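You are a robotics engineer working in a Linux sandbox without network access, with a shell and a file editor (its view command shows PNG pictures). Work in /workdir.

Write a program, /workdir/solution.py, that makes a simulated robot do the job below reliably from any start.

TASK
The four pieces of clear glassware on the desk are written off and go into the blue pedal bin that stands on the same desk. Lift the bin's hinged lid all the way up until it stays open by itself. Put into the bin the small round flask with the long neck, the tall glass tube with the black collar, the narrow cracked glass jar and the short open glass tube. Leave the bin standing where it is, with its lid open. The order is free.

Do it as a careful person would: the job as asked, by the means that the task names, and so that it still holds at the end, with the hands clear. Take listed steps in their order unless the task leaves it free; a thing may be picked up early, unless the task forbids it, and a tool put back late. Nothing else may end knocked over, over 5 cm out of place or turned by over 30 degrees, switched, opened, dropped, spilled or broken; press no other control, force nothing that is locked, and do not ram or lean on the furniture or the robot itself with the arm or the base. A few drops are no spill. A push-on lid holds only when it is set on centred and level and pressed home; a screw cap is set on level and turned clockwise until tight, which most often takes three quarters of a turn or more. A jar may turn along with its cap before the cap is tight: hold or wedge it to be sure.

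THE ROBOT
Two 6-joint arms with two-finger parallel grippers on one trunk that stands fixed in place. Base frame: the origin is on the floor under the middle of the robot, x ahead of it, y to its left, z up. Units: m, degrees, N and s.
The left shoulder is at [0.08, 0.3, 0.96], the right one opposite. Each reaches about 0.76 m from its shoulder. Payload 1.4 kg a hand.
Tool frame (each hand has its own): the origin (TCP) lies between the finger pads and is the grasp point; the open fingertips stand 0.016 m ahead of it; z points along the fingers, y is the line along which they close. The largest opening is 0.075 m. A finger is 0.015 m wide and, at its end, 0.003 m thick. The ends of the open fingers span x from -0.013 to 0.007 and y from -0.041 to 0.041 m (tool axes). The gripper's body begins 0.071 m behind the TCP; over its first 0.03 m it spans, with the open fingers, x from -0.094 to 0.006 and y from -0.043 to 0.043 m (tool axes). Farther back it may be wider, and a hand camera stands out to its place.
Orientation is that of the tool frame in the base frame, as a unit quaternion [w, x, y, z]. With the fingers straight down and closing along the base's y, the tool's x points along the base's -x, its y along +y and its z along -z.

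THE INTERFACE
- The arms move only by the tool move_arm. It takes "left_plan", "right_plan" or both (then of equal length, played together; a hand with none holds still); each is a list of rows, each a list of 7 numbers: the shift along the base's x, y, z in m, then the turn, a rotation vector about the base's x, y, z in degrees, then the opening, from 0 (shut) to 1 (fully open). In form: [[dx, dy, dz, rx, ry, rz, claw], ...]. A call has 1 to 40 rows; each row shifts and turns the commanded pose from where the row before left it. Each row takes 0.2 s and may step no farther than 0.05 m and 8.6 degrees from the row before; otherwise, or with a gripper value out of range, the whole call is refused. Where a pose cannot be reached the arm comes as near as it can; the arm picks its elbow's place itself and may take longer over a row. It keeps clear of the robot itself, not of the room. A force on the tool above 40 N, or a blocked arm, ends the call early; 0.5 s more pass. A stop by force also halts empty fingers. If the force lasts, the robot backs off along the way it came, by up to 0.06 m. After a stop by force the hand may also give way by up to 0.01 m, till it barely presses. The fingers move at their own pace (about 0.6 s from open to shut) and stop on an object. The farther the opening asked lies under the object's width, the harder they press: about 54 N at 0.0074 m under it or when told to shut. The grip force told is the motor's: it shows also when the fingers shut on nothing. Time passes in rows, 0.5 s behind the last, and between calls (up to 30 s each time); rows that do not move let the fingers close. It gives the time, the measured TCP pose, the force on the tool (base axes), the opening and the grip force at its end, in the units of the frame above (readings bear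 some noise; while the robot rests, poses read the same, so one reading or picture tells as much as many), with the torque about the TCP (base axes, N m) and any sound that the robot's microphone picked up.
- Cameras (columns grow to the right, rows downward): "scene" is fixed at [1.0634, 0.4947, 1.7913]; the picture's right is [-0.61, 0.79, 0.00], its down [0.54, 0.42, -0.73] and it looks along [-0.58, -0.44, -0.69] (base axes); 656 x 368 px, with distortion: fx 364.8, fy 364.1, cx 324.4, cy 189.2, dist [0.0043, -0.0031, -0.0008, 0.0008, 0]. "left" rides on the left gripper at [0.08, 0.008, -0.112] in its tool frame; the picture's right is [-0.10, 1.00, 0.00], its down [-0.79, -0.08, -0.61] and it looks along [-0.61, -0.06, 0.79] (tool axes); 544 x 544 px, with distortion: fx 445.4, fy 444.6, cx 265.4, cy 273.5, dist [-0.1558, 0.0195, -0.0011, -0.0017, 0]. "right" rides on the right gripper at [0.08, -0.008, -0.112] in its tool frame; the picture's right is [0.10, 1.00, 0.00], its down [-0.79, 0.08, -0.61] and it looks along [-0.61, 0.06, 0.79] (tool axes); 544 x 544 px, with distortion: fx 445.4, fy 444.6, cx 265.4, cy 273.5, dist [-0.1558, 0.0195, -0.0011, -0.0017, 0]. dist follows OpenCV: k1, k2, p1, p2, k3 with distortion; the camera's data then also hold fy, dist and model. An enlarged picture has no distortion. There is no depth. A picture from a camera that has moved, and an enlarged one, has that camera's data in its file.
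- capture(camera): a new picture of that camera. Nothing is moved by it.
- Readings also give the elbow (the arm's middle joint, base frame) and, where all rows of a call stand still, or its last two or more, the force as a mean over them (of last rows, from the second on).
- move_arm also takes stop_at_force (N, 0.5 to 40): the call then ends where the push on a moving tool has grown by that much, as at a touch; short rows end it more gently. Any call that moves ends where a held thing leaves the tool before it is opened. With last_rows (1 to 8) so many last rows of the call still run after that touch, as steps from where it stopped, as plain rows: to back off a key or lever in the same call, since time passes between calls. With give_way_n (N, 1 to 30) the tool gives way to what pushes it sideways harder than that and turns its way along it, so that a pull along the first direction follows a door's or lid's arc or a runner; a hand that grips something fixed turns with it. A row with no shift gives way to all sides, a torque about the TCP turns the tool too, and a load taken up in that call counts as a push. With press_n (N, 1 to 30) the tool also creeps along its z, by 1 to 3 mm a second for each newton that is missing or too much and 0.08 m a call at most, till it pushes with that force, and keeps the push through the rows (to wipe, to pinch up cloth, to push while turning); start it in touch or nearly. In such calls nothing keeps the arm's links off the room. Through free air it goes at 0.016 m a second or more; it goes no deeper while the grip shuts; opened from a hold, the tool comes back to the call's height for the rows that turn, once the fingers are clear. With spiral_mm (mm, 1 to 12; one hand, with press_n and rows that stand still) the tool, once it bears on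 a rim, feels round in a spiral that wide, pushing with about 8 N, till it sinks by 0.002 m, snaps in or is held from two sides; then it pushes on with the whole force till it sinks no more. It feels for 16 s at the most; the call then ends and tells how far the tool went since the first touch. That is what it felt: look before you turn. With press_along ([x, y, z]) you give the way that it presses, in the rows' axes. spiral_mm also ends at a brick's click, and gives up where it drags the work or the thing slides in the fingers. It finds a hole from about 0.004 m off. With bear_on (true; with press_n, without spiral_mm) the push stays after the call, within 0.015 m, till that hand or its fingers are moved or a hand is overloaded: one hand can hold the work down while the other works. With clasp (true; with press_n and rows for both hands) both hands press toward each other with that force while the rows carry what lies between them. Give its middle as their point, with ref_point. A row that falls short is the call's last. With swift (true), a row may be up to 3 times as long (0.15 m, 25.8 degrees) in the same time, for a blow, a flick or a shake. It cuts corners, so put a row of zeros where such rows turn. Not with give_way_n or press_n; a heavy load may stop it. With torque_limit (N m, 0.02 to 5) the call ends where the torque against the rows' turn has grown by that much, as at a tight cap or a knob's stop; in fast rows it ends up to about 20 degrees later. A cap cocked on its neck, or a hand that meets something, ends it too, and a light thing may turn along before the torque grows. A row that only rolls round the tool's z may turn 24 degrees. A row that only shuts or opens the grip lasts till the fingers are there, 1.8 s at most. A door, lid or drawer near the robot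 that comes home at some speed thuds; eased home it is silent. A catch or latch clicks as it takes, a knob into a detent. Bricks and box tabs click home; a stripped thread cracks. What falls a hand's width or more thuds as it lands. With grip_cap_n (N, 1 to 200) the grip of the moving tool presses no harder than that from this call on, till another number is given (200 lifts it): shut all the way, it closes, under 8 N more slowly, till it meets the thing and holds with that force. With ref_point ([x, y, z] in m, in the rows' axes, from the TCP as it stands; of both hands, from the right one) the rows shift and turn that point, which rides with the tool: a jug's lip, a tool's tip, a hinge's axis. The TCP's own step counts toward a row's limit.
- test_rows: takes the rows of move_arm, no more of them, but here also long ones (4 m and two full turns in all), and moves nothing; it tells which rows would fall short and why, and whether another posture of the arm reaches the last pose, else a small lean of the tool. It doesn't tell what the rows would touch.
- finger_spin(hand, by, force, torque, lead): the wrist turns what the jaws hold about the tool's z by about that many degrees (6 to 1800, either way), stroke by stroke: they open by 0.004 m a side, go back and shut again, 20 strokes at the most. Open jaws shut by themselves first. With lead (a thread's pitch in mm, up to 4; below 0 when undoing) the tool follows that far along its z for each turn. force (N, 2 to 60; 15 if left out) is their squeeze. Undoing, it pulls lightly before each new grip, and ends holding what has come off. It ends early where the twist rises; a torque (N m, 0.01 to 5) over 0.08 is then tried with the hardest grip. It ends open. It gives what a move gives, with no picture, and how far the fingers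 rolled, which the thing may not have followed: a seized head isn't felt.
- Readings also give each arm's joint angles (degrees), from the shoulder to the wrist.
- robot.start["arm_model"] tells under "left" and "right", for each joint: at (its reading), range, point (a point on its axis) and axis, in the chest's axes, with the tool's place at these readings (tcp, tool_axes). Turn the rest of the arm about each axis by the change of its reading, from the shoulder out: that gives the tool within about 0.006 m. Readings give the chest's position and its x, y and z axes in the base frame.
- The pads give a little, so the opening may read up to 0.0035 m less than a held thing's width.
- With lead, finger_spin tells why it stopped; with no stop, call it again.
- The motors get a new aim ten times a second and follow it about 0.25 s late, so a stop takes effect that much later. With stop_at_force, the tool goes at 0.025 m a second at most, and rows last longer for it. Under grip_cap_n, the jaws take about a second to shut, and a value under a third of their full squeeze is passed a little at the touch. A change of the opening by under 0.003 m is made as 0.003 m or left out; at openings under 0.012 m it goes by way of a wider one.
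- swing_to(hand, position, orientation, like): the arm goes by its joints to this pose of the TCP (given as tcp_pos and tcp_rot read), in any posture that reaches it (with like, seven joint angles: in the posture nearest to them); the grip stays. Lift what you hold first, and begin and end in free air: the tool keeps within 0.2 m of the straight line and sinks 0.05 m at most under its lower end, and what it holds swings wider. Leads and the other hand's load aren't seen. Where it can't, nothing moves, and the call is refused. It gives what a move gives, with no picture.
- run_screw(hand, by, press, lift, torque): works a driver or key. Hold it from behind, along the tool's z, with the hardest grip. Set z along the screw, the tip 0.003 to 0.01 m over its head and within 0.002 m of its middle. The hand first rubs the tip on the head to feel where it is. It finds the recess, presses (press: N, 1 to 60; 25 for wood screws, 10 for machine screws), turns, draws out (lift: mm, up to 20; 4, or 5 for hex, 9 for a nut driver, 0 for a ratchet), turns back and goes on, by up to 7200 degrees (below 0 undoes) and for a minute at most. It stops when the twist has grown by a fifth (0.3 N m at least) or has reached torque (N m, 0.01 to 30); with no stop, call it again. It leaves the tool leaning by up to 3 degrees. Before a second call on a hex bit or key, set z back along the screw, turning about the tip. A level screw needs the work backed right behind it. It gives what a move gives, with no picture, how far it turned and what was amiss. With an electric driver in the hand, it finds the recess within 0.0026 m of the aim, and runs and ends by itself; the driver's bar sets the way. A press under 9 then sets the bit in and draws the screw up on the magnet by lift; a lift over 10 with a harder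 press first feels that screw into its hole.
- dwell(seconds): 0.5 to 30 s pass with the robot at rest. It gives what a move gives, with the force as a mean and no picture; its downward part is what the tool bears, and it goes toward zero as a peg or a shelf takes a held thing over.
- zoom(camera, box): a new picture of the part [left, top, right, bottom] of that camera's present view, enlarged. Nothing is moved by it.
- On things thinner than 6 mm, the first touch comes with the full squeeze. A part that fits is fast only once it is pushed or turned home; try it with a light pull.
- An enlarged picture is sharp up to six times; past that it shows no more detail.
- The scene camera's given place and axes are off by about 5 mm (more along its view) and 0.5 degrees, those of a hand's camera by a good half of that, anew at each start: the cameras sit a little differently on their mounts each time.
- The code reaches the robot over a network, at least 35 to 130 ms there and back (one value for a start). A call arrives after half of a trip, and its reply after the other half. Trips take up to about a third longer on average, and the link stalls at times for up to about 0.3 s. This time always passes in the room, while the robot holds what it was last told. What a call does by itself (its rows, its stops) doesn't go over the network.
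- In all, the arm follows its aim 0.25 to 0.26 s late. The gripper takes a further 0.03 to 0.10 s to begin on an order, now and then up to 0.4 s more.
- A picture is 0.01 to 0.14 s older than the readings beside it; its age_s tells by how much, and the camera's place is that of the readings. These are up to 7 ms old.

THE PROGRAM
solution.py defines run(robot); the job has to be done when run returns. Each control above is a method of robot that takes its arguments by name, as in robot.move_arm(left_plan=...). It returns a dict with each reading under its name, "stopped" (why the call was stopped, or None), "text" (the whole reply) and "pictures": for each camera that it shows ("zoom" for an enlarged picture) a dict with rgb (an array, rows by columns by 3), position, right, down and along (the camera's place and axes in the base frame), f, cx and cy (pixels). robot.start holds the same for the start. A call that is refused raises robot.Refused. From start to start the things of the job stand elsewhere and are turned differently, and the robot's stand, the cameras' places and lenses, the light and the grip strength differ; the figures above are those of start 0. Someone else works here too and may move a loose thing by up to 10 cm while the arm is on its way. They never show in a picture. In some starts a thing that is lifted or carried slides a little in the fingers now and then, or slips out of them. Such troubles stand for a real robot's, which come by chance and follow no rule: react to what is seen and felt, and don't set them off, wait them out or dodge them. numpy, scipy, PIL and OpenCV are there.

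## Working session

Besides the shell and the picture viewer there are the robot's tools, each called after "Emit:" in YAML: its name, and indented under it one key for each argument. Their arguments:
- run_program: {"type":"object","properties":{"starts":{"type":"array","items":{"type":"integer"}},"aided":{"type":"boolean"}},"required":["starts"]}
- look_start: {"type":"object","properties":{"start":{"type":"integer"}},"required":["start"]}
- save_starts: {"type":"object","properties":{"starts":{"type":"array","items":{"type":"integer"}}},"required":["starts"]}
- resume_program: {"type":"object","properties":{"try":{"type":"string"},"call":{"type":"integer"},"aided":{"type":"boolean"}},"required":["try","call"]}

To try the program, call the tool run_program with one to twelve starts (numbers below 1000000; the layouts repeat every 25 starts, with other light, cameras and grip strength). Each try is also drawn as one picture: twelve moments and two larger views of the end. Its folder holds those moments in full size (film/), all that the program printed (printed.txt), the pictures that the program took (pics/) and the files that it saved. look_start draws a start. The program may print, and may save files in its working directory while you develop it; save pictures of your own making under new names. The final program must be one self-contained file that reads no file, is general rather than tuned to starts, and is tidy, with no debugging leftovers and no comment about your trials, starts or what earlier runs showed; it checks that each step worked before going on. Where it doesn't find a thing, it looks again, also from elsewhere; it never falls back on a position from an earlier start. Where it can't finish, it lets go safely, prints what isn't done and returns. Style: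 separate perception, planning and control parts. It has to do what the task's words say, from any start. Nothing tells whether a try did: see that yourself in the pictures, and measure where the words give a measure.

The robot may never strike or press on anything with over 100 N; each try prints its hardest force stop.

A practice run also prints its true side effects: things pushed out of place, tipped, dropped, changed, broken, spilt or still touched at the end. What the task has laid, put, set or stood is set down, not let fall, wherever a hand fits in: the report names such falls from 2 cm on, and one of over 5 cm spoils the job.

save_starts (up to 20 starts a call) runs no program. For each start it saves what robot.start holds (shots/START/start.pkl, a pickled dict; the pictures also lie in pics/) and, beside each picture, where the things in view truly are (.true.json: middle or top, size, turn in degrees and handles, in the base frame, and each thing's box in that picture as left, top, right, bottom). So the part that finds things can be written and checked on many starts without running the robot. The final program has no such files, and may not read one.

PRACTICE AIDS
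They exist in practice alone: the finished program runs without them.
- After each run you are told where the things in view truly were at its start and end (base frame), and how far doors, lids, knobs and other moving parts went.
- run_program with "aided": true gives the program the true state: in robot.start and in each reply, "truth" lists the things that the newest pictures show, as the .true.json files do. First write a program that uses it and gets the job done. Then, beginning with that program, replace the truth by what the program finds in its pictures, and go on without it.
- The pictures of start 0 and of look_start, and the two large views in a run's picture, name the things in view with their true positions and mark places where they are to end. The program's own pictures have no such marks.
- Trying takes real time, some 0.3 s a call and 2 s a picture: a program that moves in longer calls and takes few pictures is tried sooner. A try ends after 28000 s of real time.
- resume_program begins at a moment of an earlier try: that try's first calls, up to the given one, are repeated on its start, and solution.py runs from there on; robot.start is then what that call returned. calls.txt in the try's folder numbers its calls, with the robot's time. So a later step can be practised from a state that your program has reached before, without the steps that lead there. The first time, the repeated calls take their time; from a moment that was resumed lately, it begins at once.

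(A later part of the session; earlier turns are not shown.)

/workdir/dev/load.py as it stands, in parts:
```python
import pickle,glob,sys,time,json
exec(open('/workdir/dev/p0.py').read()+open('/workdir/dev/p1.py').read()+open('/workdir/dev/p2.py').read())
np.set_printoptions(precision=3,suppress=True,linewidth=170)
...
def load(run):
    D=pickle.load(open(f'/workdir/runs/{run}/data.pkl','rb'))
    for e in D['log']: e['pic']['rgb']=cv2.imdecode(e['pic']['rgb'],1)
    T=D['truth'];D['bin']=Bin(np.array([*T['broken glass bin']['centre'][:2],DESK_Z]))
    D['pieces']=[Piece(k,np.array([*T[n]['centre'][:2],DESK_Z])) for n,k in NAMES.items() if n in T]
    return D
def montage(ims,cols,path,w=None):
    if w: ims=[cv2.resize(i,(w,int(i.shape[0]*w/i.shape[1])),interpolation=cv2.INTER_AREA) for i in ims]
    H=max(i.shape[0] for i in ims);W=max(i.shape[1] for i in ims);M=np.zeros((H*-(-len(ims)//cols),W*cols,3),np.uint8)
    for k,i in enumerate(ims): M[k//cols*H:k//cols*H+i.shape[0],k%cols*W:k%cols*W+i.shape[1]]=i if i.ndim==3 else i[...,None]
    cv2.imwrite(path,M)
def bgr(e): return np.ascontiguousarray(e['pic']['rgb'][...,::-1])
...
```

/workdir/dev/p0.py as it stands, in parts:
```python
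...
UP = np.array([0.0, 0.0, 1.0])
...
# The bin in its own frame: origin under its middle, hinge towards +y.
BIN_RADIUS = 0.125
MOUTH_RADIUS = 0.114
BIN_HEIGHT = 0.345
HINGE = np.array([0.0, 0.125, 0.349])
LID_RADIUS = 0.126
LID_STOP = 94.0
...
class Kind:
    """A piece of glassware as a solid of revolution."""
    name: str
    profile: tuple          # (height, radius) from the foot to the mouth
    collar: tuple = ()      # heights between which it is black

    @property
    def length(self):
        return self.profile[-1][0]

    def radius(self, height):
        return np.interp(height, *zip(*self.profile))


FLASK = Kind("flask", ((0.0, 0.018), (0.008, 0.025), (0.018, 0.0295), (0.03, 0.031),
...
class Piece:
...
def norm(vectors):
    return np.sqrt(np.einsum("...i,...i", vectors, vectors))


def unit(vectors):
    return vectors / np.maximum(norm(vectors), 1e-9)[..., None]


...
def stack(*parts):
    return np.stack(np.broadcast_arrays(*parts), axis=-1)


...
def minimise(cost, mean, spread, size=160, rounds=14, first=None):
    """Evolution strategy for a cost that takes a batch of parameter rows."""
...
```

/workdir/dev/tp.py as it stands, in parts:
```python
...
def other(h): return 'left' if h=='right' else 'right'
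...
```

View /workdir/tmp/m.png

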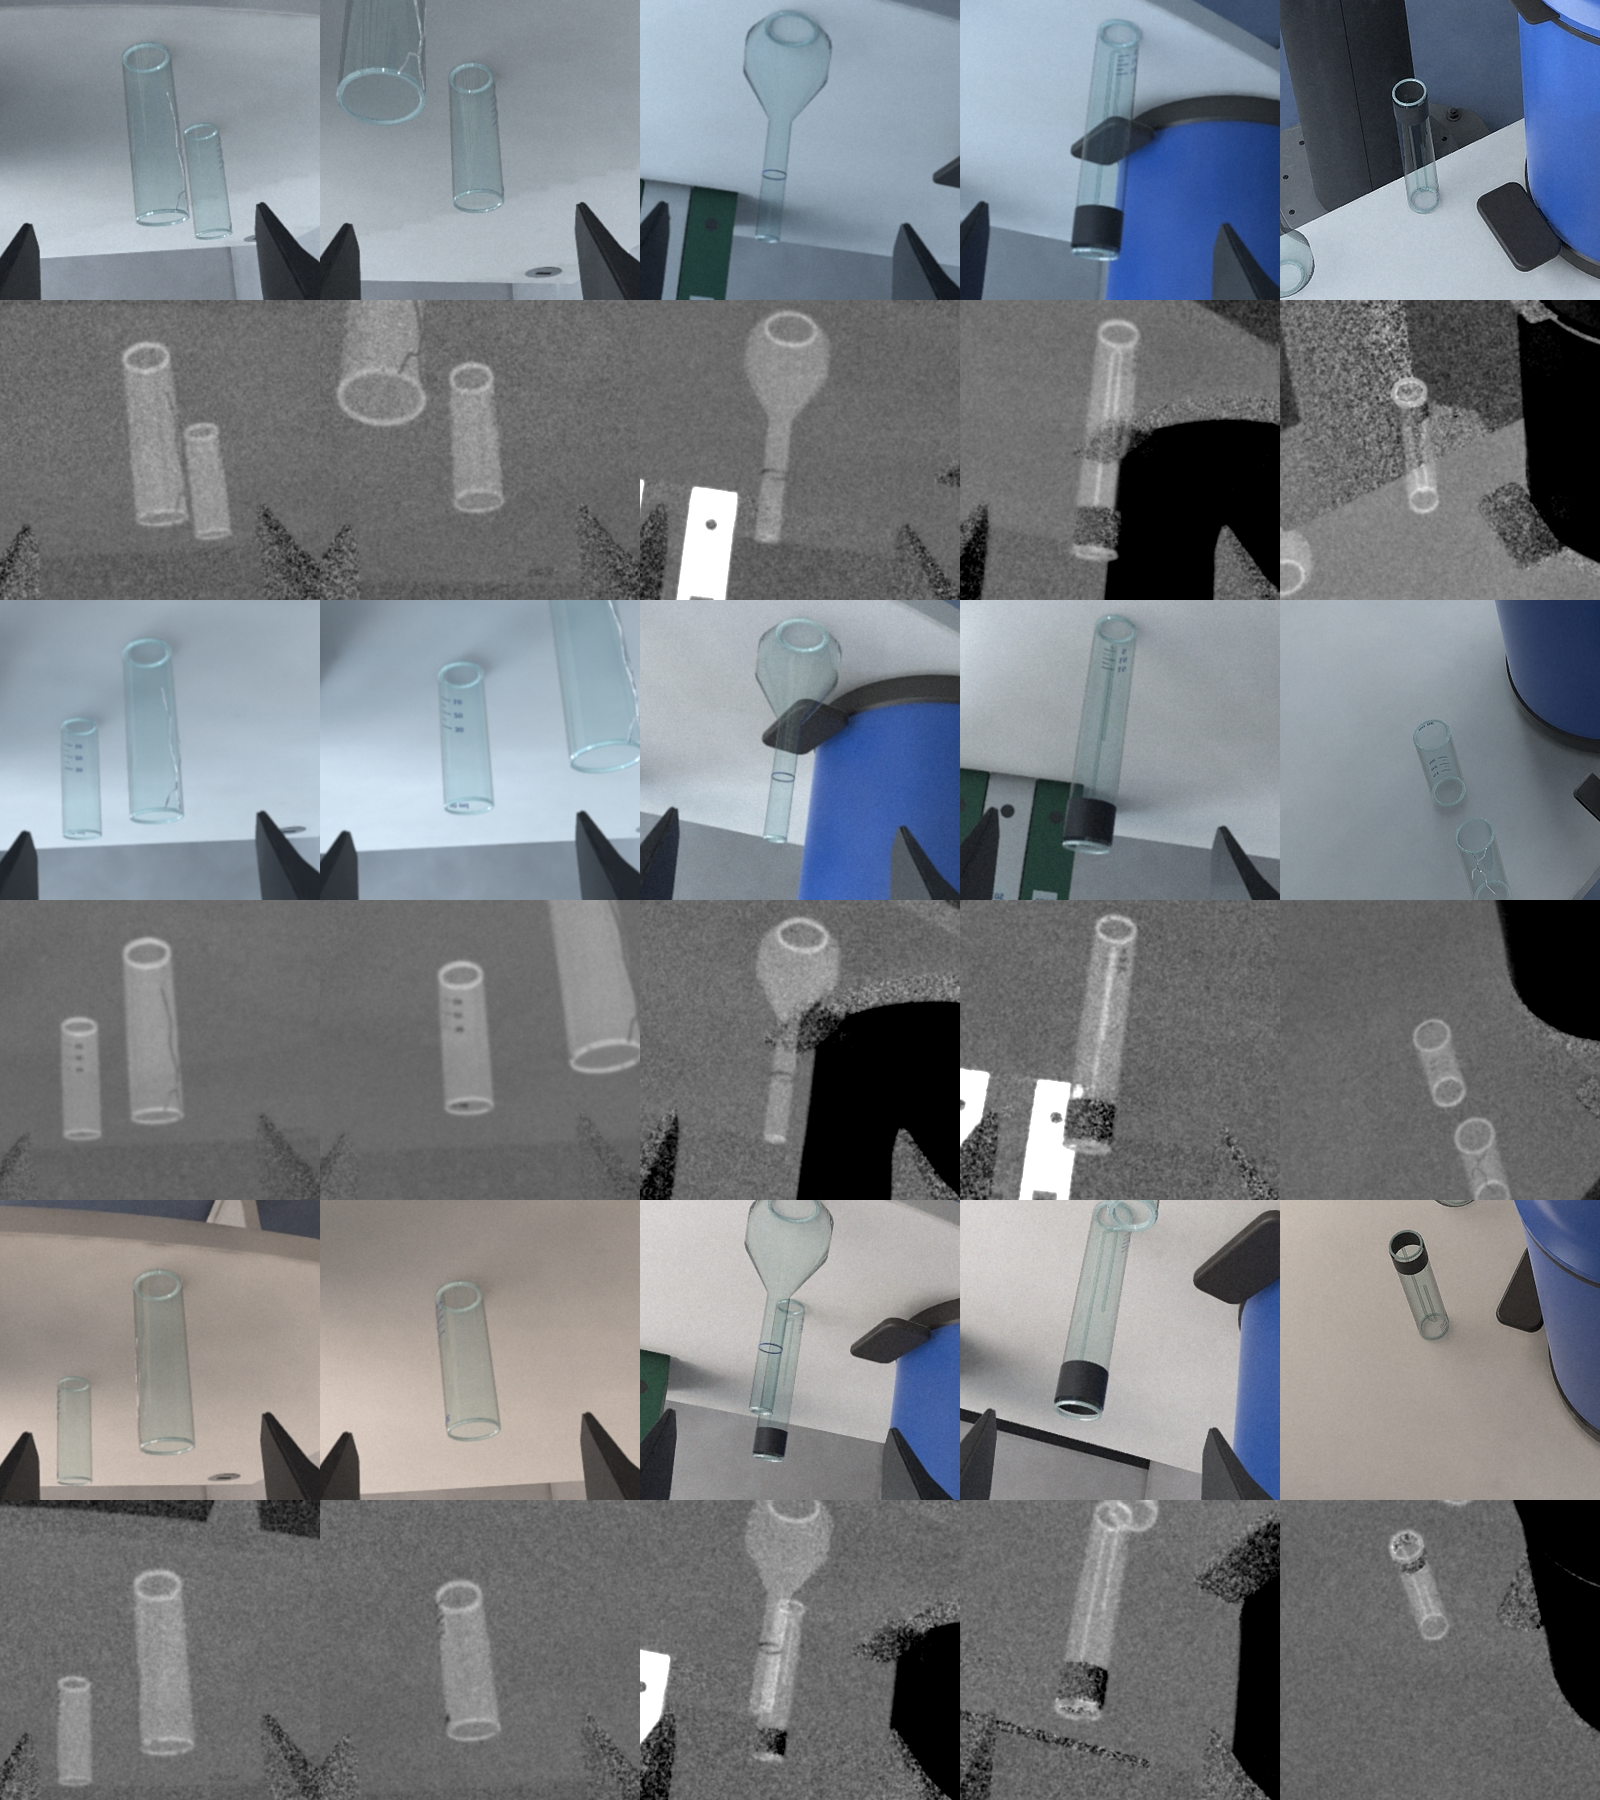

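```bash
cd /workdir && cat > dev/p1.py <<'EOF'
# ----------------------------------------------------------------------------
# Perception: pictures and outlines
# ----------------------------------------------------------------------------

class View:
    """A picture with its camera, and the colour channels that outlines are sought in."""

    def __init__(self, picture):
        self.rgb = np.asarray(picture["rgb"], np.float32)
        self.place = np.array(picture["position"], float)
        self.axes = Rotation.from_matrix(
            np.column_stack([picture[key] for key in ("right", "down", "along")])).as_matrix()
        self.focal = np.array([picture["f"], picture.get("fy") or picture["f"]])
        self.centre = np.array([picture["cx"], picture["cy"]])
        self.distortion = np.zeros(5) if picture.get("dist") is None else picture["dist"]
        self.hidden = np.zeros(self.rgb.shape[:2], np.uint8)
        self.channels = {}

    def move(self, shift, turn=np.eye(3)):
        self.place, self.axes = turn @ self.place + shift, turn @ self.axes

    def project(self, points):
        local = (points - self.place) @ self.axes
        depth = np.maximum(local[..., 2], 0.01)
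        x, y = (np.clip(local[..., i] / depth, -1.3, 1.3) for i in (0, 1))
        k1, k2, p1, p2, k3 = self.distortion
        r = x * x + y * y
        gain = 1 + r * (k1 + r * (k2 + r * k3)) + 2 * p1 * y + 2 * p2 * x
        return stack(x * gain + p2 * r, y * gain + p1 * r) * self.focal + self.centre

    def pixel_size(self, points):
        return norm(points - self.place) / self.focal[0]

    def shows(self, points):
        return np.isfinite(self.sample("shade", 1, points))

    def hide(self, centres, radii):
        """Ignore the part of the picture that the hull of these balls covers."""
        circle = ring(12)[:, :2] @ self.axes[:, :2].T
        pixels = self.project(centres[:, None] + (radii[:, None, None] + 0.002) * circle)
        cv2.fillConvexPoly(self.hidden, cv2.convexHull(pixels.reshape(-1, 2).astype(np.int32)), 1)

    def channel(self, name, blur):
        """`blue` marks the bin, `tint` the greenish glass and `shade` what is dark."""
        blur = max(round(2 * blur) / 2, 0.8)
        if (name, blur) not in self.channels:
            smooth = cv2.GaussianBlur(self.rgb, (0, 0), blur)
            if name == "blue":
                pixels = self.rgb[::4, ::4].reshape(-1, 3)
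                white = np.median(pixels[pixels[:, 0] >= np.percentile(pixels[:, 0], 85)], axis=0)
                image = smooth @ ([-0.5, -0.5, 1.0] / (white + 1))
            elif name == "tint":
                image = np.log(smooth + 8) @ [-0.45, 1.0, -0.55]
            else:
                image = -np.log(smooth.mean(2) + 8)
            self.channels[name, blur] = np.where(self.hidden, np.nan, image).astype(np.float32)
        return self.channels[name, blur]

    def sample(self, name, blur, points):
        """Channel values at these points; NaN where they are out of sight."""
        pixels = self.project(points).astype(np.float32)
        values = cv2.remap(self.channel(name, blur), pixels.reshape(-1, pixels.shape[-2], 2), None,
                           cv2.INTER_LINEAR, borderMode=cv2.BORDER_CONSTANT, borderValue=np.nan)
        return values.reshape(pixels.shape[:-1])

    def step(self, name, width, points, inward):
        """Rise of a channel across edges, over `width` pixels to either side."""
        reach = width * self.pixel_size(points)[..., None] * inward
        return (self.sample(name, 0.6 * width, points + reach)
                - self.sample(name, 0.6 * width, points - reach))

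    def ridge(self, name, width, points, across):
        """How far a channel stands out along lines, above both of their sides."""
        reach = width * self.pixel_size(points)[..., None] * across
        on, left, right = (self.sample(name, 0.4 * width, points + s * reach) for s in (0, -1, 1))
        return on - np.maximum(left, right)


def ring(count):
    angles = np.linspace(0, 2 * np.pi, count, endpoint=False)
    return stack(np.cos(angles), np.sin(angles), 0.0)


def facing(eye, foot, axis):
    """Unit vectors across an axis, towards and beside the eye; the eye's distance and height."""
    height = np.einsum("...i,...i", eye - foot, axis)[..., None]
    toward = eye - foot - height * axis
    distance = norm(toward)[..., None]
    return toward / distance, np.cross(axis, toward / distance), distance, height


def silhouette(eye, foot, axis, heights, radii, slopes=0.0):
    """Points on both flanks of a solid of revolution, with their inward directions."""
    toward, beside, distance, level = facing(eye, foot, axis)
    cosine = np.clip((radii + slopes * (level - heights)) / distance, -1, 1)[..., None]
    toward, beside, foot, axis = (v[..., None, :] for v in (toward, beside, foot, axis))
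    outward = np.stack([cosine * toward + s * np.sqrt(1 - cosine ** 2) * beside for s in (-1, 1)])
    points = foot + heights[:, None] * axis + radii[:, None] * outward
    inward = unit(np.multiply(slopes, np.ones_like(radii))[:, None] * axis - outward)
    return np.concatenate(points, -2), np.concatenate(inward, -2)


def arc(eye, foot, axis, height, radius, angles):
    """Points on a circle about an axis (angle 0 is nearest the eye), with directions across it."""
    toward, beside, _, _ = facing(eye, foot, axis)
    cosine, sine = np.cos(angles)[:, None], np.sin(angles)[:, None]
    toward, beside = toward[..., None, :], beside[..., None, :]
    points = (foot + height * axis)[..., None, :] + radius * (cosine * toward + sine * beside)
    return points, unit(np.cross(points - eye, cosine * beside - sine * toward))


def backing(rise, full, limit=np.inf):
    """How well measured rises bear out an outline, from -1 to 1; 0 where nothing is seen."""
    return np.nan_to_num(np.clip(rise / full, -1, 1) * (np.abs(rise) < limit))


# ----------------------------------------------------------------------------
# Perception: glassware
# ----------------------------------------------------------------------------

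def glass_score(view, kind, foot, axis, width):
    """Agreement of the picture with such pieces: tinted flanks, two bright rims, the collar."""
    heights = np.linspace(0.06, 0.97, 12) * kind.length
    slopes = (kind.radius(heights + 0.002) - kind.radius(heights - 0.002)) / 0.004
    flank = silhouette(view.place, foot, axis, heights, kind.radius(heights), slopes)
    flanks = backing(view.step("tint", width, *flank), 0.03, 0.14)
    if kind.collar:
        on_collar = np.tile((heights > kind.collar[0]) & (heights < kind.collar[1]), 2)
        dark = view.step("shade", width, *(part[..., on_collar, :] for part in flank))
        flanks[..., on_collar] = 1.5 * backing(dark, 0.4)
    angles = np.linspace(0, 2 * np.pi, 16, endpoint=False)
    rims = [backing(view.ridge("tint", 1.6 * width, *arc(view.place, foot, axis, *rim, angles)), 0.025)
            for rim in kind.rims]
    return 0.5 * flanks.mean(-1) + 0.25 * (rims[0] + rims[1]).mean(-1)


def fit_piece(view, guess, spread, tilt):
    """The piece near `guess` that fits the picture best, and its score.

    `spread` is the doubt about its place along x, y and z, `tilt` that about its axis.
    """
    kind, pixel = guess.kind, view.pixel_size(guess.middle)
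    sideways = np.linalg.svd(guess.axis[None])[2][1:]
    doubt = np.array([*spread, *np.radians([tilt, tilt])])

    def poses(p):
        axis = unit(guess.axis + p[..., 3:] @ sideways)
        return guess.middle + p[..., :3] - kind.length / 2 * axis, axis

    best, scatter = np.zeros(5), doubt
    for width, first in ((0.004 / pixel, 1200), (max(0.0014 / pixel, 1.5), 200)):
        best, _ = minimise(lambda p: 0.008 * np.square(p / doubt).sum(1)
                           - glass_score(view, kind, *poses(p), width),
                           best, scatter, size=90, rounds=12, first=first)
        scatter = np.minimum(doubt, [0.002, 0.002, 0.002, 0.02, 0.02])
    return Piece(kind, *poses(best)), glass_score(view, kind, *poses(best[None]), width)[0]


def find_standing(view, kinds, low, high, desk):
    """Scored candidates for pieces that stand on the desk between the corners `low` and `high`."""
    x, y = np.meshgrid(np.arange(low[0], high[0], 0.005), np.arange(low[1], high[1], 0.005))
    feet = stack(x.ravel(), y.ravel(), desk)
    feet = feet[view.shows(feet + 0.05 * UP)]
    found = []
    for kind in kinds if len(feet) else ():
        scores = glass_score(view, kind, feet, UP, 0.004 / view.pixel_size(feet.mean(0)))
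        for _ in range(3):
            foot = feet[scores.argmax()]
            if scores.max() > 0.22:
                found.append(fit_piece(view, Piece(kind, foot), (0.005, 0.005, 0.003), 0.5))
            scores[norm(feet - foot) < 0.025] = -1.0
    return found


def distinct(candidates, least):
    """The best-scored pieces, no two of one kind or in one place."""
    chosen = {}
    for piece, score in sorted(candidates, key=lambda pair: -pair[1]):
        if score >= least and piece.kind not in chosen and all(
                norm(piece.middle - other.middle) > 0.04 for other in chosen.values()):
            chosen[piece.kind] = piece
    return chosen


# ----------------------------------------------------------------------------
# Perception: the bin
# ----------------------------------------------------------------------------

def body_outline(eye, foot):
    """The edges of the bin's blue body that face the eye, with directions into the blue."""
    heights = np.linspace(0.04, BAND_FOOT - 0.01, 28)
    angles = np.linspace(-0.9, 0.9, 24) * np.arccos(BODY_RADIUS / norm((eye - foot)[..., :2]).min())
    flanks = silhouette(eye, foot, UP, heights, np.full(len(heights), BODY_RADIUS))
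    band, up = arc(eye, foot, UP, BAND_FOOT, BODY_RADIUS + 0.0005, angles)
    plinth, down = arc(eye, foot, UP, PLINTH_TOP, BODY_RADIUS + 0.0005, angles)
    return np.concatenate([flanks[0], band, plinth], -2), np.concatenate([flanks[1], up, -down], -2)
EOF
python3 - <<'EOF'
s=open('/workdir/dev/p0.py').read()
s=s.replace("BIN_RADIUS = 0.125\n","BIN_RADIUS = 0.125\nBODY_RADIUS = 0.121\nPLINTH_TOP = 0.02\nBAND_FOOT = 0.334\n")
s=s.replace('''    def radius(self, height):
        return np.interp(height, *zip(*self.profile))
''','''    @property
    def rims(self):
        """Height and radius of the thick rings at the foot and the mouth."""
        return (0.002, self.profile[0][1] - 0.001), (self.length - 0.001, self.profile[-1][1] - 0.0005)

    def radius(self, height):
        return np.interp(height, *zip(*self.profile))
''')
open('/workdir/dev/p0.py','w').write(s)
EOF
cat > dev/tg.py <<'EOF'
exec(open('/workdir/dev/load.py').read())
def draw(im,v,p,S=1,col=(0,0,255)):
    h=np.linspace(0,p.kind.length,24);sl=(p.kind.radius(h+.002)-p.kind.radius(h-.002))/.004
    P=[silhouette(v.place,p.foot,p.axis,h,p.kind.radius(h),sl)[0]]+[arc(v.place,p.foot,p.axis,*r,np.linspace(0,6.28,17))[0] for r in p.kind.rims]
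    for u in v.project(np.vstack(P)): cv2.circle(im,tuple(((u+.5)*S-.5).round().astype(int).tolist()),1,col,-1)
if __name__=='__main__':
  ims=[]
  for s in(0,1,2,4,5,6):
    D=load(f'015_start{s}')
    for e in D['log']:
        if e['tag']=='near':
            v=View(e['pic']);p=[p for p in D['pieces'] if p.kind.name==e['kind']][0];t=time.time()
            f,sc=fit_piece(v,p,(.012,.012,.01),2.5)
            print(s,p.kind.name[:6],'%.2f'%sc,((f.middle-p.middle)*1000).round(),np.degrees(f.axis[:2]).round(1),'%.2fs'%(time.time()-t))
            if s in(1,5):
                im=cv2.resize(bgr(e),None,fx=2.5,fy=2.5,interpolation=cv2.INTER_CUBIC);draw(im,v,f,2.5);c=int(v.project(f.middle)[0]*2.5);ims.append(im[:720,c-150:c+150])
  montage(ims,4,'tmp/m.png')
EOF
python3 dev/tg.py
```

```text
0 cracke 0.55 [ 8.  1. -9.] [ 3.1 -0.4] 0.12s
0 short  0.58 [ 6.  4. -8.] [ 2.7 -0.4] 0.12s
0 flask 0.40 [  1.  -1. -16.] [-1.8 -0.2] 0.12s
0 tall t 0.47 [  8.  -2. -15.] [3.2 1. ] 0.16s
1 cracke 0.45 [9. 3. 0.] [1.3 0.9] 0.12s
1 short  0.54 [11.  6. -3.] [1.3 1.3] 0.13s
1 flask 0.35 [-5. -1. -6.] [-2.1 -2. ] 0.12s
1 tall t 0.52 [-1.  2. -5.] [ 2.9 -0.8] 0.16s
2 cracke 0.64 [ 14. -12.   7.] [0. 1.] 0.11s
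2 short  0.69 [ 12. -20.   4.] [-0.2  1. ] 0.11s
2 flask 0.30 [  8.   1. -10.] [-1.7 -0.1] 0.11s
2 tall t 0.39 [ 7. -2. -5.] [ 2.  -2.5] 0.16s
4 cracke 0.49 [ 7. -1.  1.] [ 1.7 -0.7] 0.12s
4 short  0.53 [ 7. -4. -1.] [ 1.6 -0.7] 0.12s
4 flask 0.40 [-4.  3.  1.] [-0.5 -4.6] 0.11s
4 tall t 0.43 [13.  1. -5.] [ 2.7 -2.3] 0.16s
5 cracke 0.50 [10. -1.  6.] [ 0.5 -0.2] 0.12s
5 short  0.57 [10.  1.  6.] [-0.  -0.1] 0.11s
5 flask 0.30 [ -5.   3. -12.] [ 1.6 -4. ] 0.11s
5 tall t 0.50 [  3.  -2. -13.] [ 2.7 -4.2] 0.16s
6 cracke 0.44 [ 9.  6. 19.] [-1.  -1.2] 0.12s
6 short  0.51 [12. -2. 18.] [-1.5 -0.5] 0.12s
6 flask 0.17 [-5. -3.  6.] [ 5.6 -1.7] 0.12s
6 tall t 0.42 [  1.  -5. -32.] [ 1.8 -4.1] 0.15s
```

View /workdir/tmp/m.png

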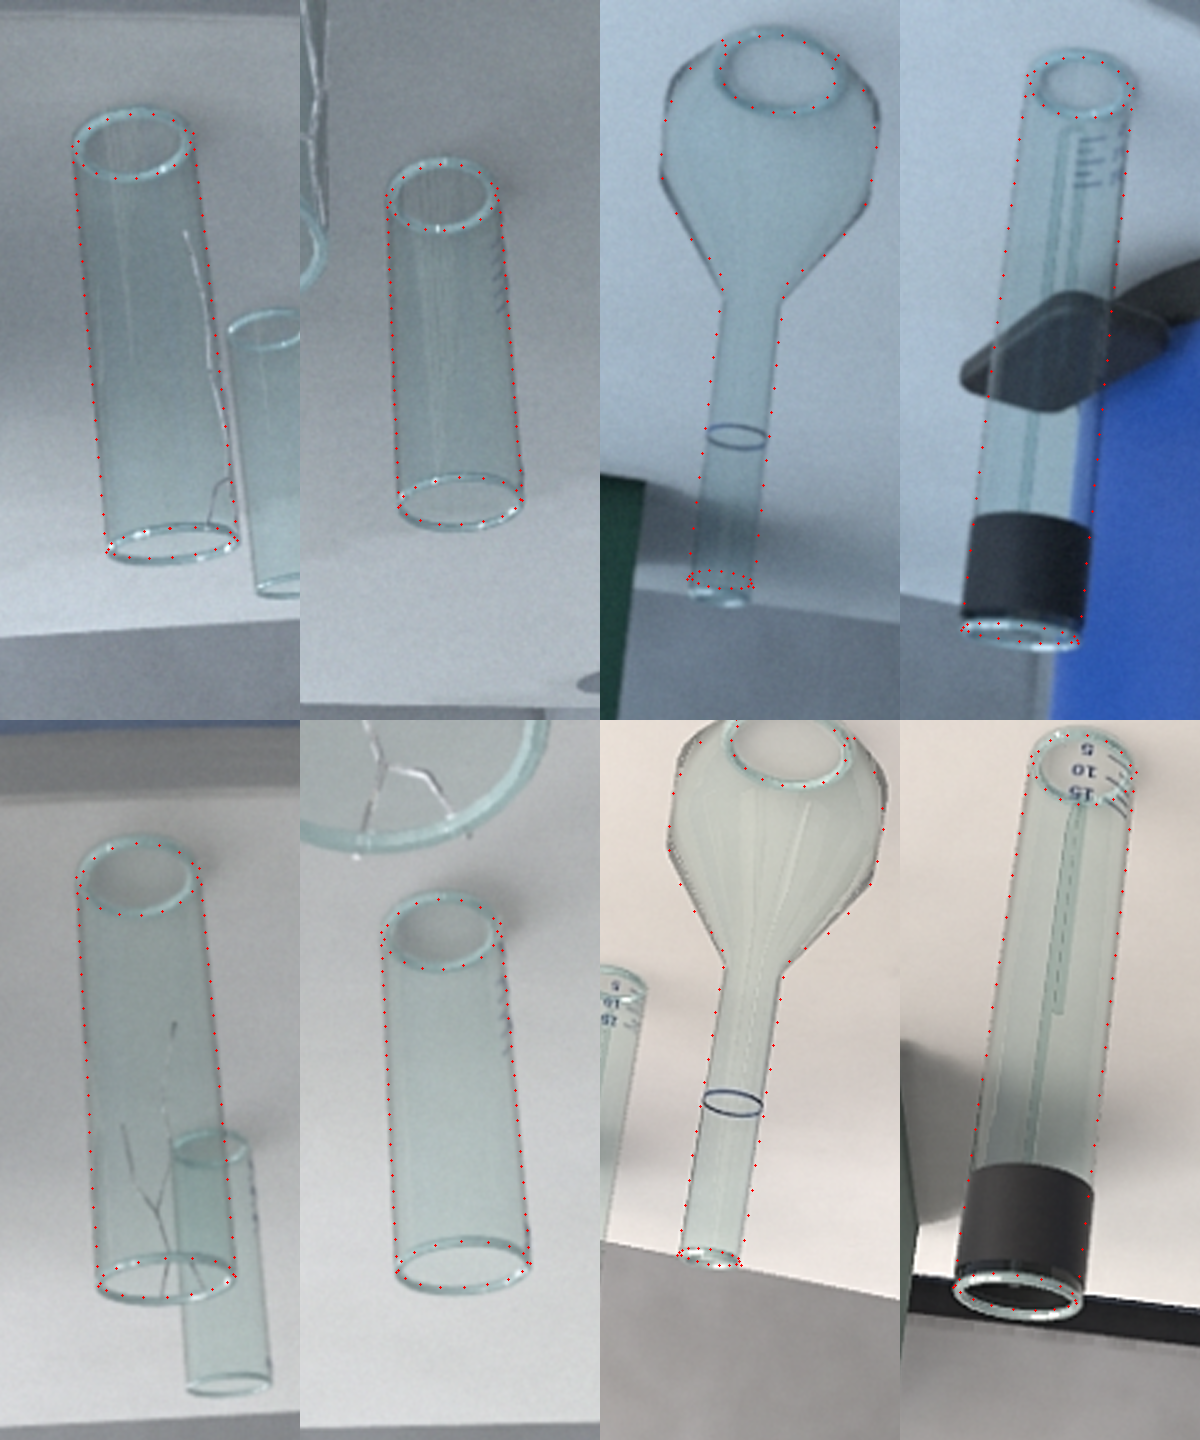

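```bash
cd /workdir; ls; ls dev; wc -l dev/*.py; cat dev/p0.py
```

```text
dev
mont.py
pics
runs
shots
show.sh
solution.py
start0
tmp
base.py
cal.py
cal2.py
cal3.py
collect.py
deep.py
deep2.py
e1.py
e2.py
e3.py
load.py
ov.py
p0.py
p1.py
p2.py
p3.py
t.py
tg.py
tp.py
truth_eyes.py
x.py
   67 dev/base.py
   54 dev/cal.py
   34 dev/cal2.py
   20 dev/cal3.py
   32 dev/collect.py
   44 dev/deep.py
   51 dev/deep2.py
   23 dev/e1.py
   20 dev/e2.py
   20 dev/e3.py
   18 dev/load.py
   17 dev/ov.py
  161 dev/p0.py
  196 dev/p1.py
  483 dev/p2.py
  210 dev/p3.py
   13 dev/t.py
   17 dev/tg.py
   24 dev/tp.py
   26 dev/truth_eyes.py
   39 dev/x.py
 1569 total
"""Open the pedal bin's lid and put the four pieces of glassware into the bin.

The file has four parts: shared models, perception, planning and control.
Lengths are in metres and angles in degrees, in the robot's base frame.
"""
from dataclasses import dataclass, field, replace

import cv2
import numpy as np
from scipy.spatial.transform import Rotation, Slerp

# ----------------------------------------------------------------------------
# Shared models
# ----------------------------------------------------------------------------

HANDS = ("left", "right")
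UP = np.array([0.0, 0.0, 1.0])
DESK_Z = 0.73
MAX_OPENING = 0.075

# The bin in its own frame: origin under its middle, hinge towards +y.
BIN_RADIUS = 0.125
BODY_RADIUS = 0.121
PLINTH_TOP = 0.02
BAND_FOOT = 0.334
MOUTH_RADIUS = 0.114
BIN_HEIGHT = 0.345
HINGE = np.array([0.0, 0.125, 0.349])
LID_RADIUS = 0.126
LID_STOP = 94.0
TAB_END = 0.273             # from the hinge to the free edge of the lid's tab

RNG = np.random.default_rng(0)


class Failed(Exception):
    """A step did not work; the message says which."""


@dataclass(frozen=True)
class Kind:
    """A piece of glassware as a solid of revolution."""
    name: str
    profile: tuple          # (height, radius) from the foot to the mouth
    collar: tuple = ()      # heights between which it is black

    @property
    def length(self):
        return self.profile[-1][0]

    @property
    def rims(self):
        """Height and radius of the thick rings at the foot and the mouth."""
        return (0.002, self.profile[0][1] - 0.001), (self.length - 0.001, self.profile[-1][1] - 0.0005)

    def radius(self, height):
        return np.interp(height, *zip(*self.profile))


FLASK = Kind("flask", ((0.0, 0.018), (0.008, 0.025), (0.018, 0.0295), (0.03, 0.031),
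                       (0.043, 0.029), (0.055, 0.022), (0.064, 0.014), (0.072, 0.0085),
                       (0.16, 0.0085)))
TALL_TUBE = Kind("tall tube with the collar", ((0.0, 0.016), (0.17, 0.016)), (0.14, 0.165))
JAR = Kind("cracked jar", ((0.0, 0.018), (0.125, 0.018)))
SHORT_TUBE = Kind("short tube", ((0.0, 0.018), (0.11, 0.018)))
KINDS = (FLASK, TALL_TUBE, JAR, SHORT_TUBE)


@dataclass(frozen=True, eq=False)
class Piece:
    kind: Kind
    foot: np.ndarray
    axis: np.ndarray = field(default_factory=UP.copy)

    def at(self, height):
        return self.foot + np.multiply.outer(height, self.axis)

    @property
    def middle(self):
        return self.at(self.kind.length / 2)

    @property
    def upright(self):
        return self.axis[2] > 0.7

    def moved(self, shift, turn=np.eye(3)):
        return replace(self, foot=turn @ self.foot + shift, axis=turn @ self.axis)

    def spheres(self):
        """Centres and radii of balls that fill the piece."""
        ends = self.kind.radius([0.0, self.kind.length]) / 2
        heights = np.linspace(ends[0], self.kind.length - ends[1], 9)
        return self.at(heights), self.kind.radius(heights) + 0.001


@dataclass(frozen=True, eq=False)
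class Bin:
    foot: np.ndarray
    heading: float = 0.0
    lid: float = 0.0

    def to_base(self, local):
        return self.foot + apply(turn_about(2, self.heading), local)

    def to_local(self, points):
        return (points - self.foot) @ turn_about(2, self.heading)


def lid_to_bin(points, angle):
    """Lid frame (origin on the hinge, as the bin's when shut) to bin frame."""
    return HINGE + apply(turn_about(0, -np.asarray(angle)), points)


def norm(vectors):
    return np.sqrt(np.einsum("...i,...i", vectors, vectors))


def unit(vectors):
    return vectors / np.maximum(norm(vectors), 1e-9)[..., None]


def apply(turns, vectors):
    return np.einsum("...ij,...j->...i", turns, vectors)


def stack(*parts):
    return np.stack(np.broadcast_arrays(*parts), axis=-1)


def turn_about(axis, angle):
    """Rotation matrices about the coordinate axis 0, 1 or 2."""
    angle = np.radians(angle)
    i, j = (axis + 1) % 3, (axis + 2) % 3
    turns = np.zeros(np.shape(angle) + (3, 3))
    turns[..., axis, axis] = 1.0
    turns[..., i, i] = turns[..., j, j] = np.cos(angle)
    turns[..., j, i] = np.sin(angle)
    turns[..., i, j] = -np.sin(angle)
    return turns


def minimise(cost, mean, spread, size=160, rounds=14, first=None):
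    """Evolution strategy for a cost that takes a batch of parameter rows."""
    mean = np.array(mean, float)
    covariance = np.diag(np.square(spread).astype(float))
    weights = np.log(size // 6 + 0.5) - np.log(np.arange(1, size // 6 + 1))
    weights /= weights.sum()
    best, lowest = mean, np.inf
    for count in [first or size] + [size] * (rounds - 1):
        root = np.linalg.cholesky(covariance + 1e-14 * np.eye(len(mean)))
        trials = mean + RNG.standard_normal((count, len(mean))) @ root.T
        trials[0] = best
        costs = np.concatenate([cost(trials[i:i + 400]) for i in range(0, count, 400)])
        order = np.argsort(costs)[:len(weights)]
        best, lowest = trials[order[0]], costs[order[0]]
        mean = weights @ trials[order]
        offsets = trials[order] - mean
        covariance = 0.35 * covariance + 0.85 * (offsets.T * weights) @ offsets
    return best, lowest
```

```bash
cd /workdir; cat dev/p1.py
```

```text
# ----------------------------------------------------------------------------
# Perception: pictures and outlines
# ----------------------------------------------------------------------------

class View:
    """A picture with its camera, and the colour channels that outlines are sought in."""

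    def __init__(self, picture):
        self.rgb = np.asarray(picture["rgb"], np.float32)
        self.place = np.array(picture["position"], float)
        self.axes = Rotation.from_matrix(
            np.column_stack([picture[key] for key in ("right", "down", "along")])).as_matrix()
        self.focal = np.array([picture["f"], picture.get("fy") or picture["f"]])
        self.centre = np.array([picture["cx"], picture["cy"]])
        self.distortion = np.zeros(5) if picture.get("dist") is None else picture["dist"]
        self.hidden = np.zeros(self.rgb.shape[:2], np.uint8)
        self.channels = {}

    def move(self, shift, turn=np.eye(3)):
        self.place, self.axes = turn @ self.place + shift, turn @ self.axes

    def project(self, points):
        local = (points - self.place) @ self.axes
        depth = np.maximum(local[..., 2], 0.01)
        x, y = (np.clip(local[..., i] / depth, -1.3, 1.3) for i in (0, 1))
        k1, k2, p1, p2, k3 = self.distortion
        r = x * x + y * y
        gain = 1 + r * (k1 + r * (k2 + r * k3)) + 2 * p1 * y + 2 * p2 * x
        return stack(x * gain + p2 * r, y * gain + p1 * r) * self.focal + self.centre

    def pixel_size(self, points):
        return norm(points - self.place) / self.focal[0]

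    def shows(self, points):
        return np.isfinite(self.sample("shade", 1, points))

    def hide(self, centres, radii):
        """Ignore the part of the picture that the hull of these balls covers."""
        circle = ring(12)[:, :2] @ self.axes[:, :2].T
        pixels = self.project(centres[:, None] + (radii[:, None, None] + 0.002) * circle)
        cv2.fillConvexPoly(self.hidden, cv2.convexHull(pixels.reshape(-1, 2).astype(np.int32)), 1)

    def channel(self, name, blur):
        """`blue` marks the bin, `tint` the greenish glass and `shade` what is dark."""
        blur = max(round(2 * blur) / 2, 0.8)
        if (name, blur) not in self.channels:
            smooth = cv2.GaussianBlur(self.rgb, (0, 0), blur)
            if name == "blue":
                pixels = self.rgb[::4, ::4].reshape(-1, 3)
                white = np.median(pixels[pixels[:, 0] >= np.percentile(pixels[:, 0], 85)], axis=0)
                image = smooth @ ([-0.5, -0.5, 1.0] / (white + 1))
            elif name == "tint":
                image = np.log(smooth + 8) @ [-0.45, 1.0, -0.55]
            else:
                image = -np.log(smooth.mean(2) + 8)
            self.channels[name, blur] = np.where(self.hidden, np.nan, image).astype(np.float32)
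        return self.channels[name, blur]

    def sample(self, name, blur, points):
        """Channel values at these points; NaN where they are out of sight."""
        pixels = self.project(points).astype(np.float32)
        values = cv2.remap(self.channel(name, blur), pixels.reshape(-1, pixels.shape[-2], 2), None,
                           cv2.INTER_LINEAR, borderMode=cv2.BORDER_CONSTANT, borderValue=np.nan)
        return values.reshape(pixels.shape[:-1])

    def step(self, name, width, points, inward):
        """Rise of a channel across edges, over `width` pixels to either side."""
        reach = width * self.pixel_size(points)[..., None] * inward
        return (self.sample(name, 0.6 * width, points + reach)
                - self.sample(name, 0.6 * width, points - reach))

    def ridge(self, name, width, points, across):
        """How far a channel stands out along lines, above both of their sides."""
        reach = width * self.pixel_size(points)[..., None] * across
        on, left, right = (self.sample(name, 0.4 * width, points + s * reach) for s in (0, -1, 1))
        return on - np.maximum(left, right)


def ring(count):
    angles = np.linspace(0, 2 * np.pi, count, endpoint=False)
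    return stack(np.cos(angles), np.sin(angles), 0.0)


def facing(eye, foot, axis):
    """Unit vectors across an axis, towards and beside the eye; the eye's distance and height."""
    height = np.einsum("...i,...i", eye - foot, axis)[..., None]
    toward = eye - foot - height * axis
    distance = norm(toward)[..., None]
    return toward / distance, np.cross(axis, toward / distance), distance, height


def silhouette(eye, foot, axis, heights, radii, slopes=0.0):
    """Points on both flanks of a solid of revolution, with their inward directions."""
    toward, beside, distance, level = facing(eye, foot, axis)
    cosine = np.clip((radii + slopes * (level - heights)) / distance, -1, 1)[..., None]
    toward, beside, foot, axis = (v[..., None, :] for v in (toward, beside, foot, axis))
    outward = np.stack([cosine * toward + s * np.sqrt(1 - cosine ** 2) * beside for s in (-1, 1)])
    points = foot + heights[:, None] * axis + radii[:, None] * outward
    inward = unit(np.multiply(slopes, np.ones_like(radii))[:, None] * axis - outward)
    return np.concatenate(points, -2), np.concatenate(inward, -2)


def arc(eye, foot, axis, height, radius, angles):
    """Points on a circle about an axis (angle 0 is nearest the eye), with directions across it."""
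    toward, beside, _, _ = facing(eye, foot, axis)
    cosine, sine = np.cos(angles)[:, None], np.sin(angles)[:, None]
    toward, beside = toward[..., None, :], beside[..., None, :]
    points = (foot + height * axis)[..., None, :] + radius * (cosine * toward + sine * beside)
    return points, unit(np.cross(points - eye, cosine * beside - sine * toward))


def backing(rise, full, limit=np.inf):
    """How well measured rises bear out an outline, from -1 to 1; 0 where nothing is seen."""
    return np.nan_to_num(np.clip(rise / full, -1, 1) * (np.abs(rise) < limit))


# ----------------------------------------------------------------------------
# Perception: glassware
# ----------------------------------------------------------------------------

def glass_score(view, kind, foot, axis, width):
    """Agreement of the picture with such pieces: tinted flanks, two bright rims, the collar."""
    heights = np.linspace(0.06, 0.97, 12) * kind.length
    slopes = (kind.radius(heights + 0.002) - kind.radius(heights - 0.002)) / 0.004
    flank = silhouette(view.place, foot, axis, heights, kind.radius(heights), slopes)
    flanks = backing(view.step("tint", width, *flank), 0.03, 0.14)
    if kind.collar:
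        on_collar = np.tile((heights > kind.collar[0]) & (heights < kind.collar[1]), 2)
        dark = view.step("shade", width, *(part[..., on_collar, :] for part in flank))
        flanks[..., on_collar] = 1.5 * backing(dark, 0.4)
    angles = np.linspace(0, 2 * np.pi, 16, endpoint=False)
    rims = [backing(view.ridge("tint", 1.6 * width, *arc(view.place, foot, axis, *rim, angles)), 0.025)
            for rim in kind.rims]
    return 0.5 * flanks.mean(-1) + 0.25 * (rims[0] + rims[1]).mean(-1)


def fit_piece(view, guess, spread, tilt):
    """The piece near `guess` that fits the picture best, and its score.

    `spread` is the doubt about its place along x, y and z, `tilt` that about its axis.
    """
    kind, pixel = guess.kind, view.pixel_size(guess.middle)
    sideways = np.linalg.svd(guess.axis[None])[2][1:]
    doubt = np.array([*spread, *np.radians([tilt, tilt])])

    def poses(p):
        axis = unit(guess.axis + p[..., 3:] @ sideways)
        return guess.middle + p[..., :3] - kind.length / 2 * axis, axis

    best, scatter = np.zeros(5), doubt
    for width, first in ((0.004 / pixel, 1200), (max(0.0014 / pixel, 1.5), 200)):
        best, _ = minimise(lambda p: 0.008 * np.square(p / doubt).sum(1)
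                           - glass_score(view, kind, *poses(p), width),
                           best, scatter, size=90, rounds=12, first=first)
        scatter = np.minimum(doubt, [0.002, 0.002, 0.002, 0.02, 0.02])
    return Piece(kind, *poses(best)), glass_score(view, kind, *poses(best[None]), width)[0]


def find_standing(view, kinds, low, high, desk):
    """Scored candidates for pieces that stand on the desk between the corners `low` and `high`."""
    x, y = np.meshgrid(np.arange(low[0], high[0], 0.005), np.arange(low[1], high[1], 0.005))
    feet = stack(x.ravel(), y.ravel(), desk)
    feet = feet[view.shows(feet + 0.05 * UP)]
    found = []
    for kind in kinds if len(feet) else ():
        scores = glass_score(view, kind, feet, UP, 0.004 / view.pixel_size(feet.mean(0)))
        for _ in range(3):
            foot = feet[scores.argmax()]
            if scores.max() > 0.22:
                found.append(fit_piece(view, Piece(kind, foot), (0.005, 0.005, 0.003), 0.5))
            scores[norm(feet - foot) < 0.025] = -1.0
    return found


def distinct(candidates, least):
    """The best-scored pieces, no two of one kind or in one place."""
    chosen = {}
    for piece, score in sorted(candidates, key=lambda pair: -pair[1]):
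        if score >= least and piece.kind not in chosen and all(
                norm(piece.middle - other.middle) > 0.04 for other in chosen.values()):
            chosen[piece.kind] = piece
    return chosen


# ----------------------------------------------------------------------------
# Perception: the bin
# ----------------------------------------------------------------------------

def body_outline(eye, foot):
    """The edges of the bin's blue body that face the eye, with directions into the blue."""
    heights = np.linspace(0.04, BAND_FOOT - 0.01, 28)
    angles = np.linspace(-0.9, 0.9, 24) * np.arccos(BODY_RADIUS / norm((eye - foot)[..., :2]).min())
    flanks = silhouette(eye, foot, UP, heights, np.full(len(heights), BODY_RADIUS))
    band, up = arc(eye, foot, UP, BAND_FOOT, BODY_RADIUS + 0.0005, angles)
    plinth, down = arc(eye, foot, UP, PLINTH_TOP, BODY_RADIUS + 0.0005, angles)
    return np.concatenate([flanks[0], band, plinth], -2), np.concatenate([flanks[1], up, -down], -2)
```

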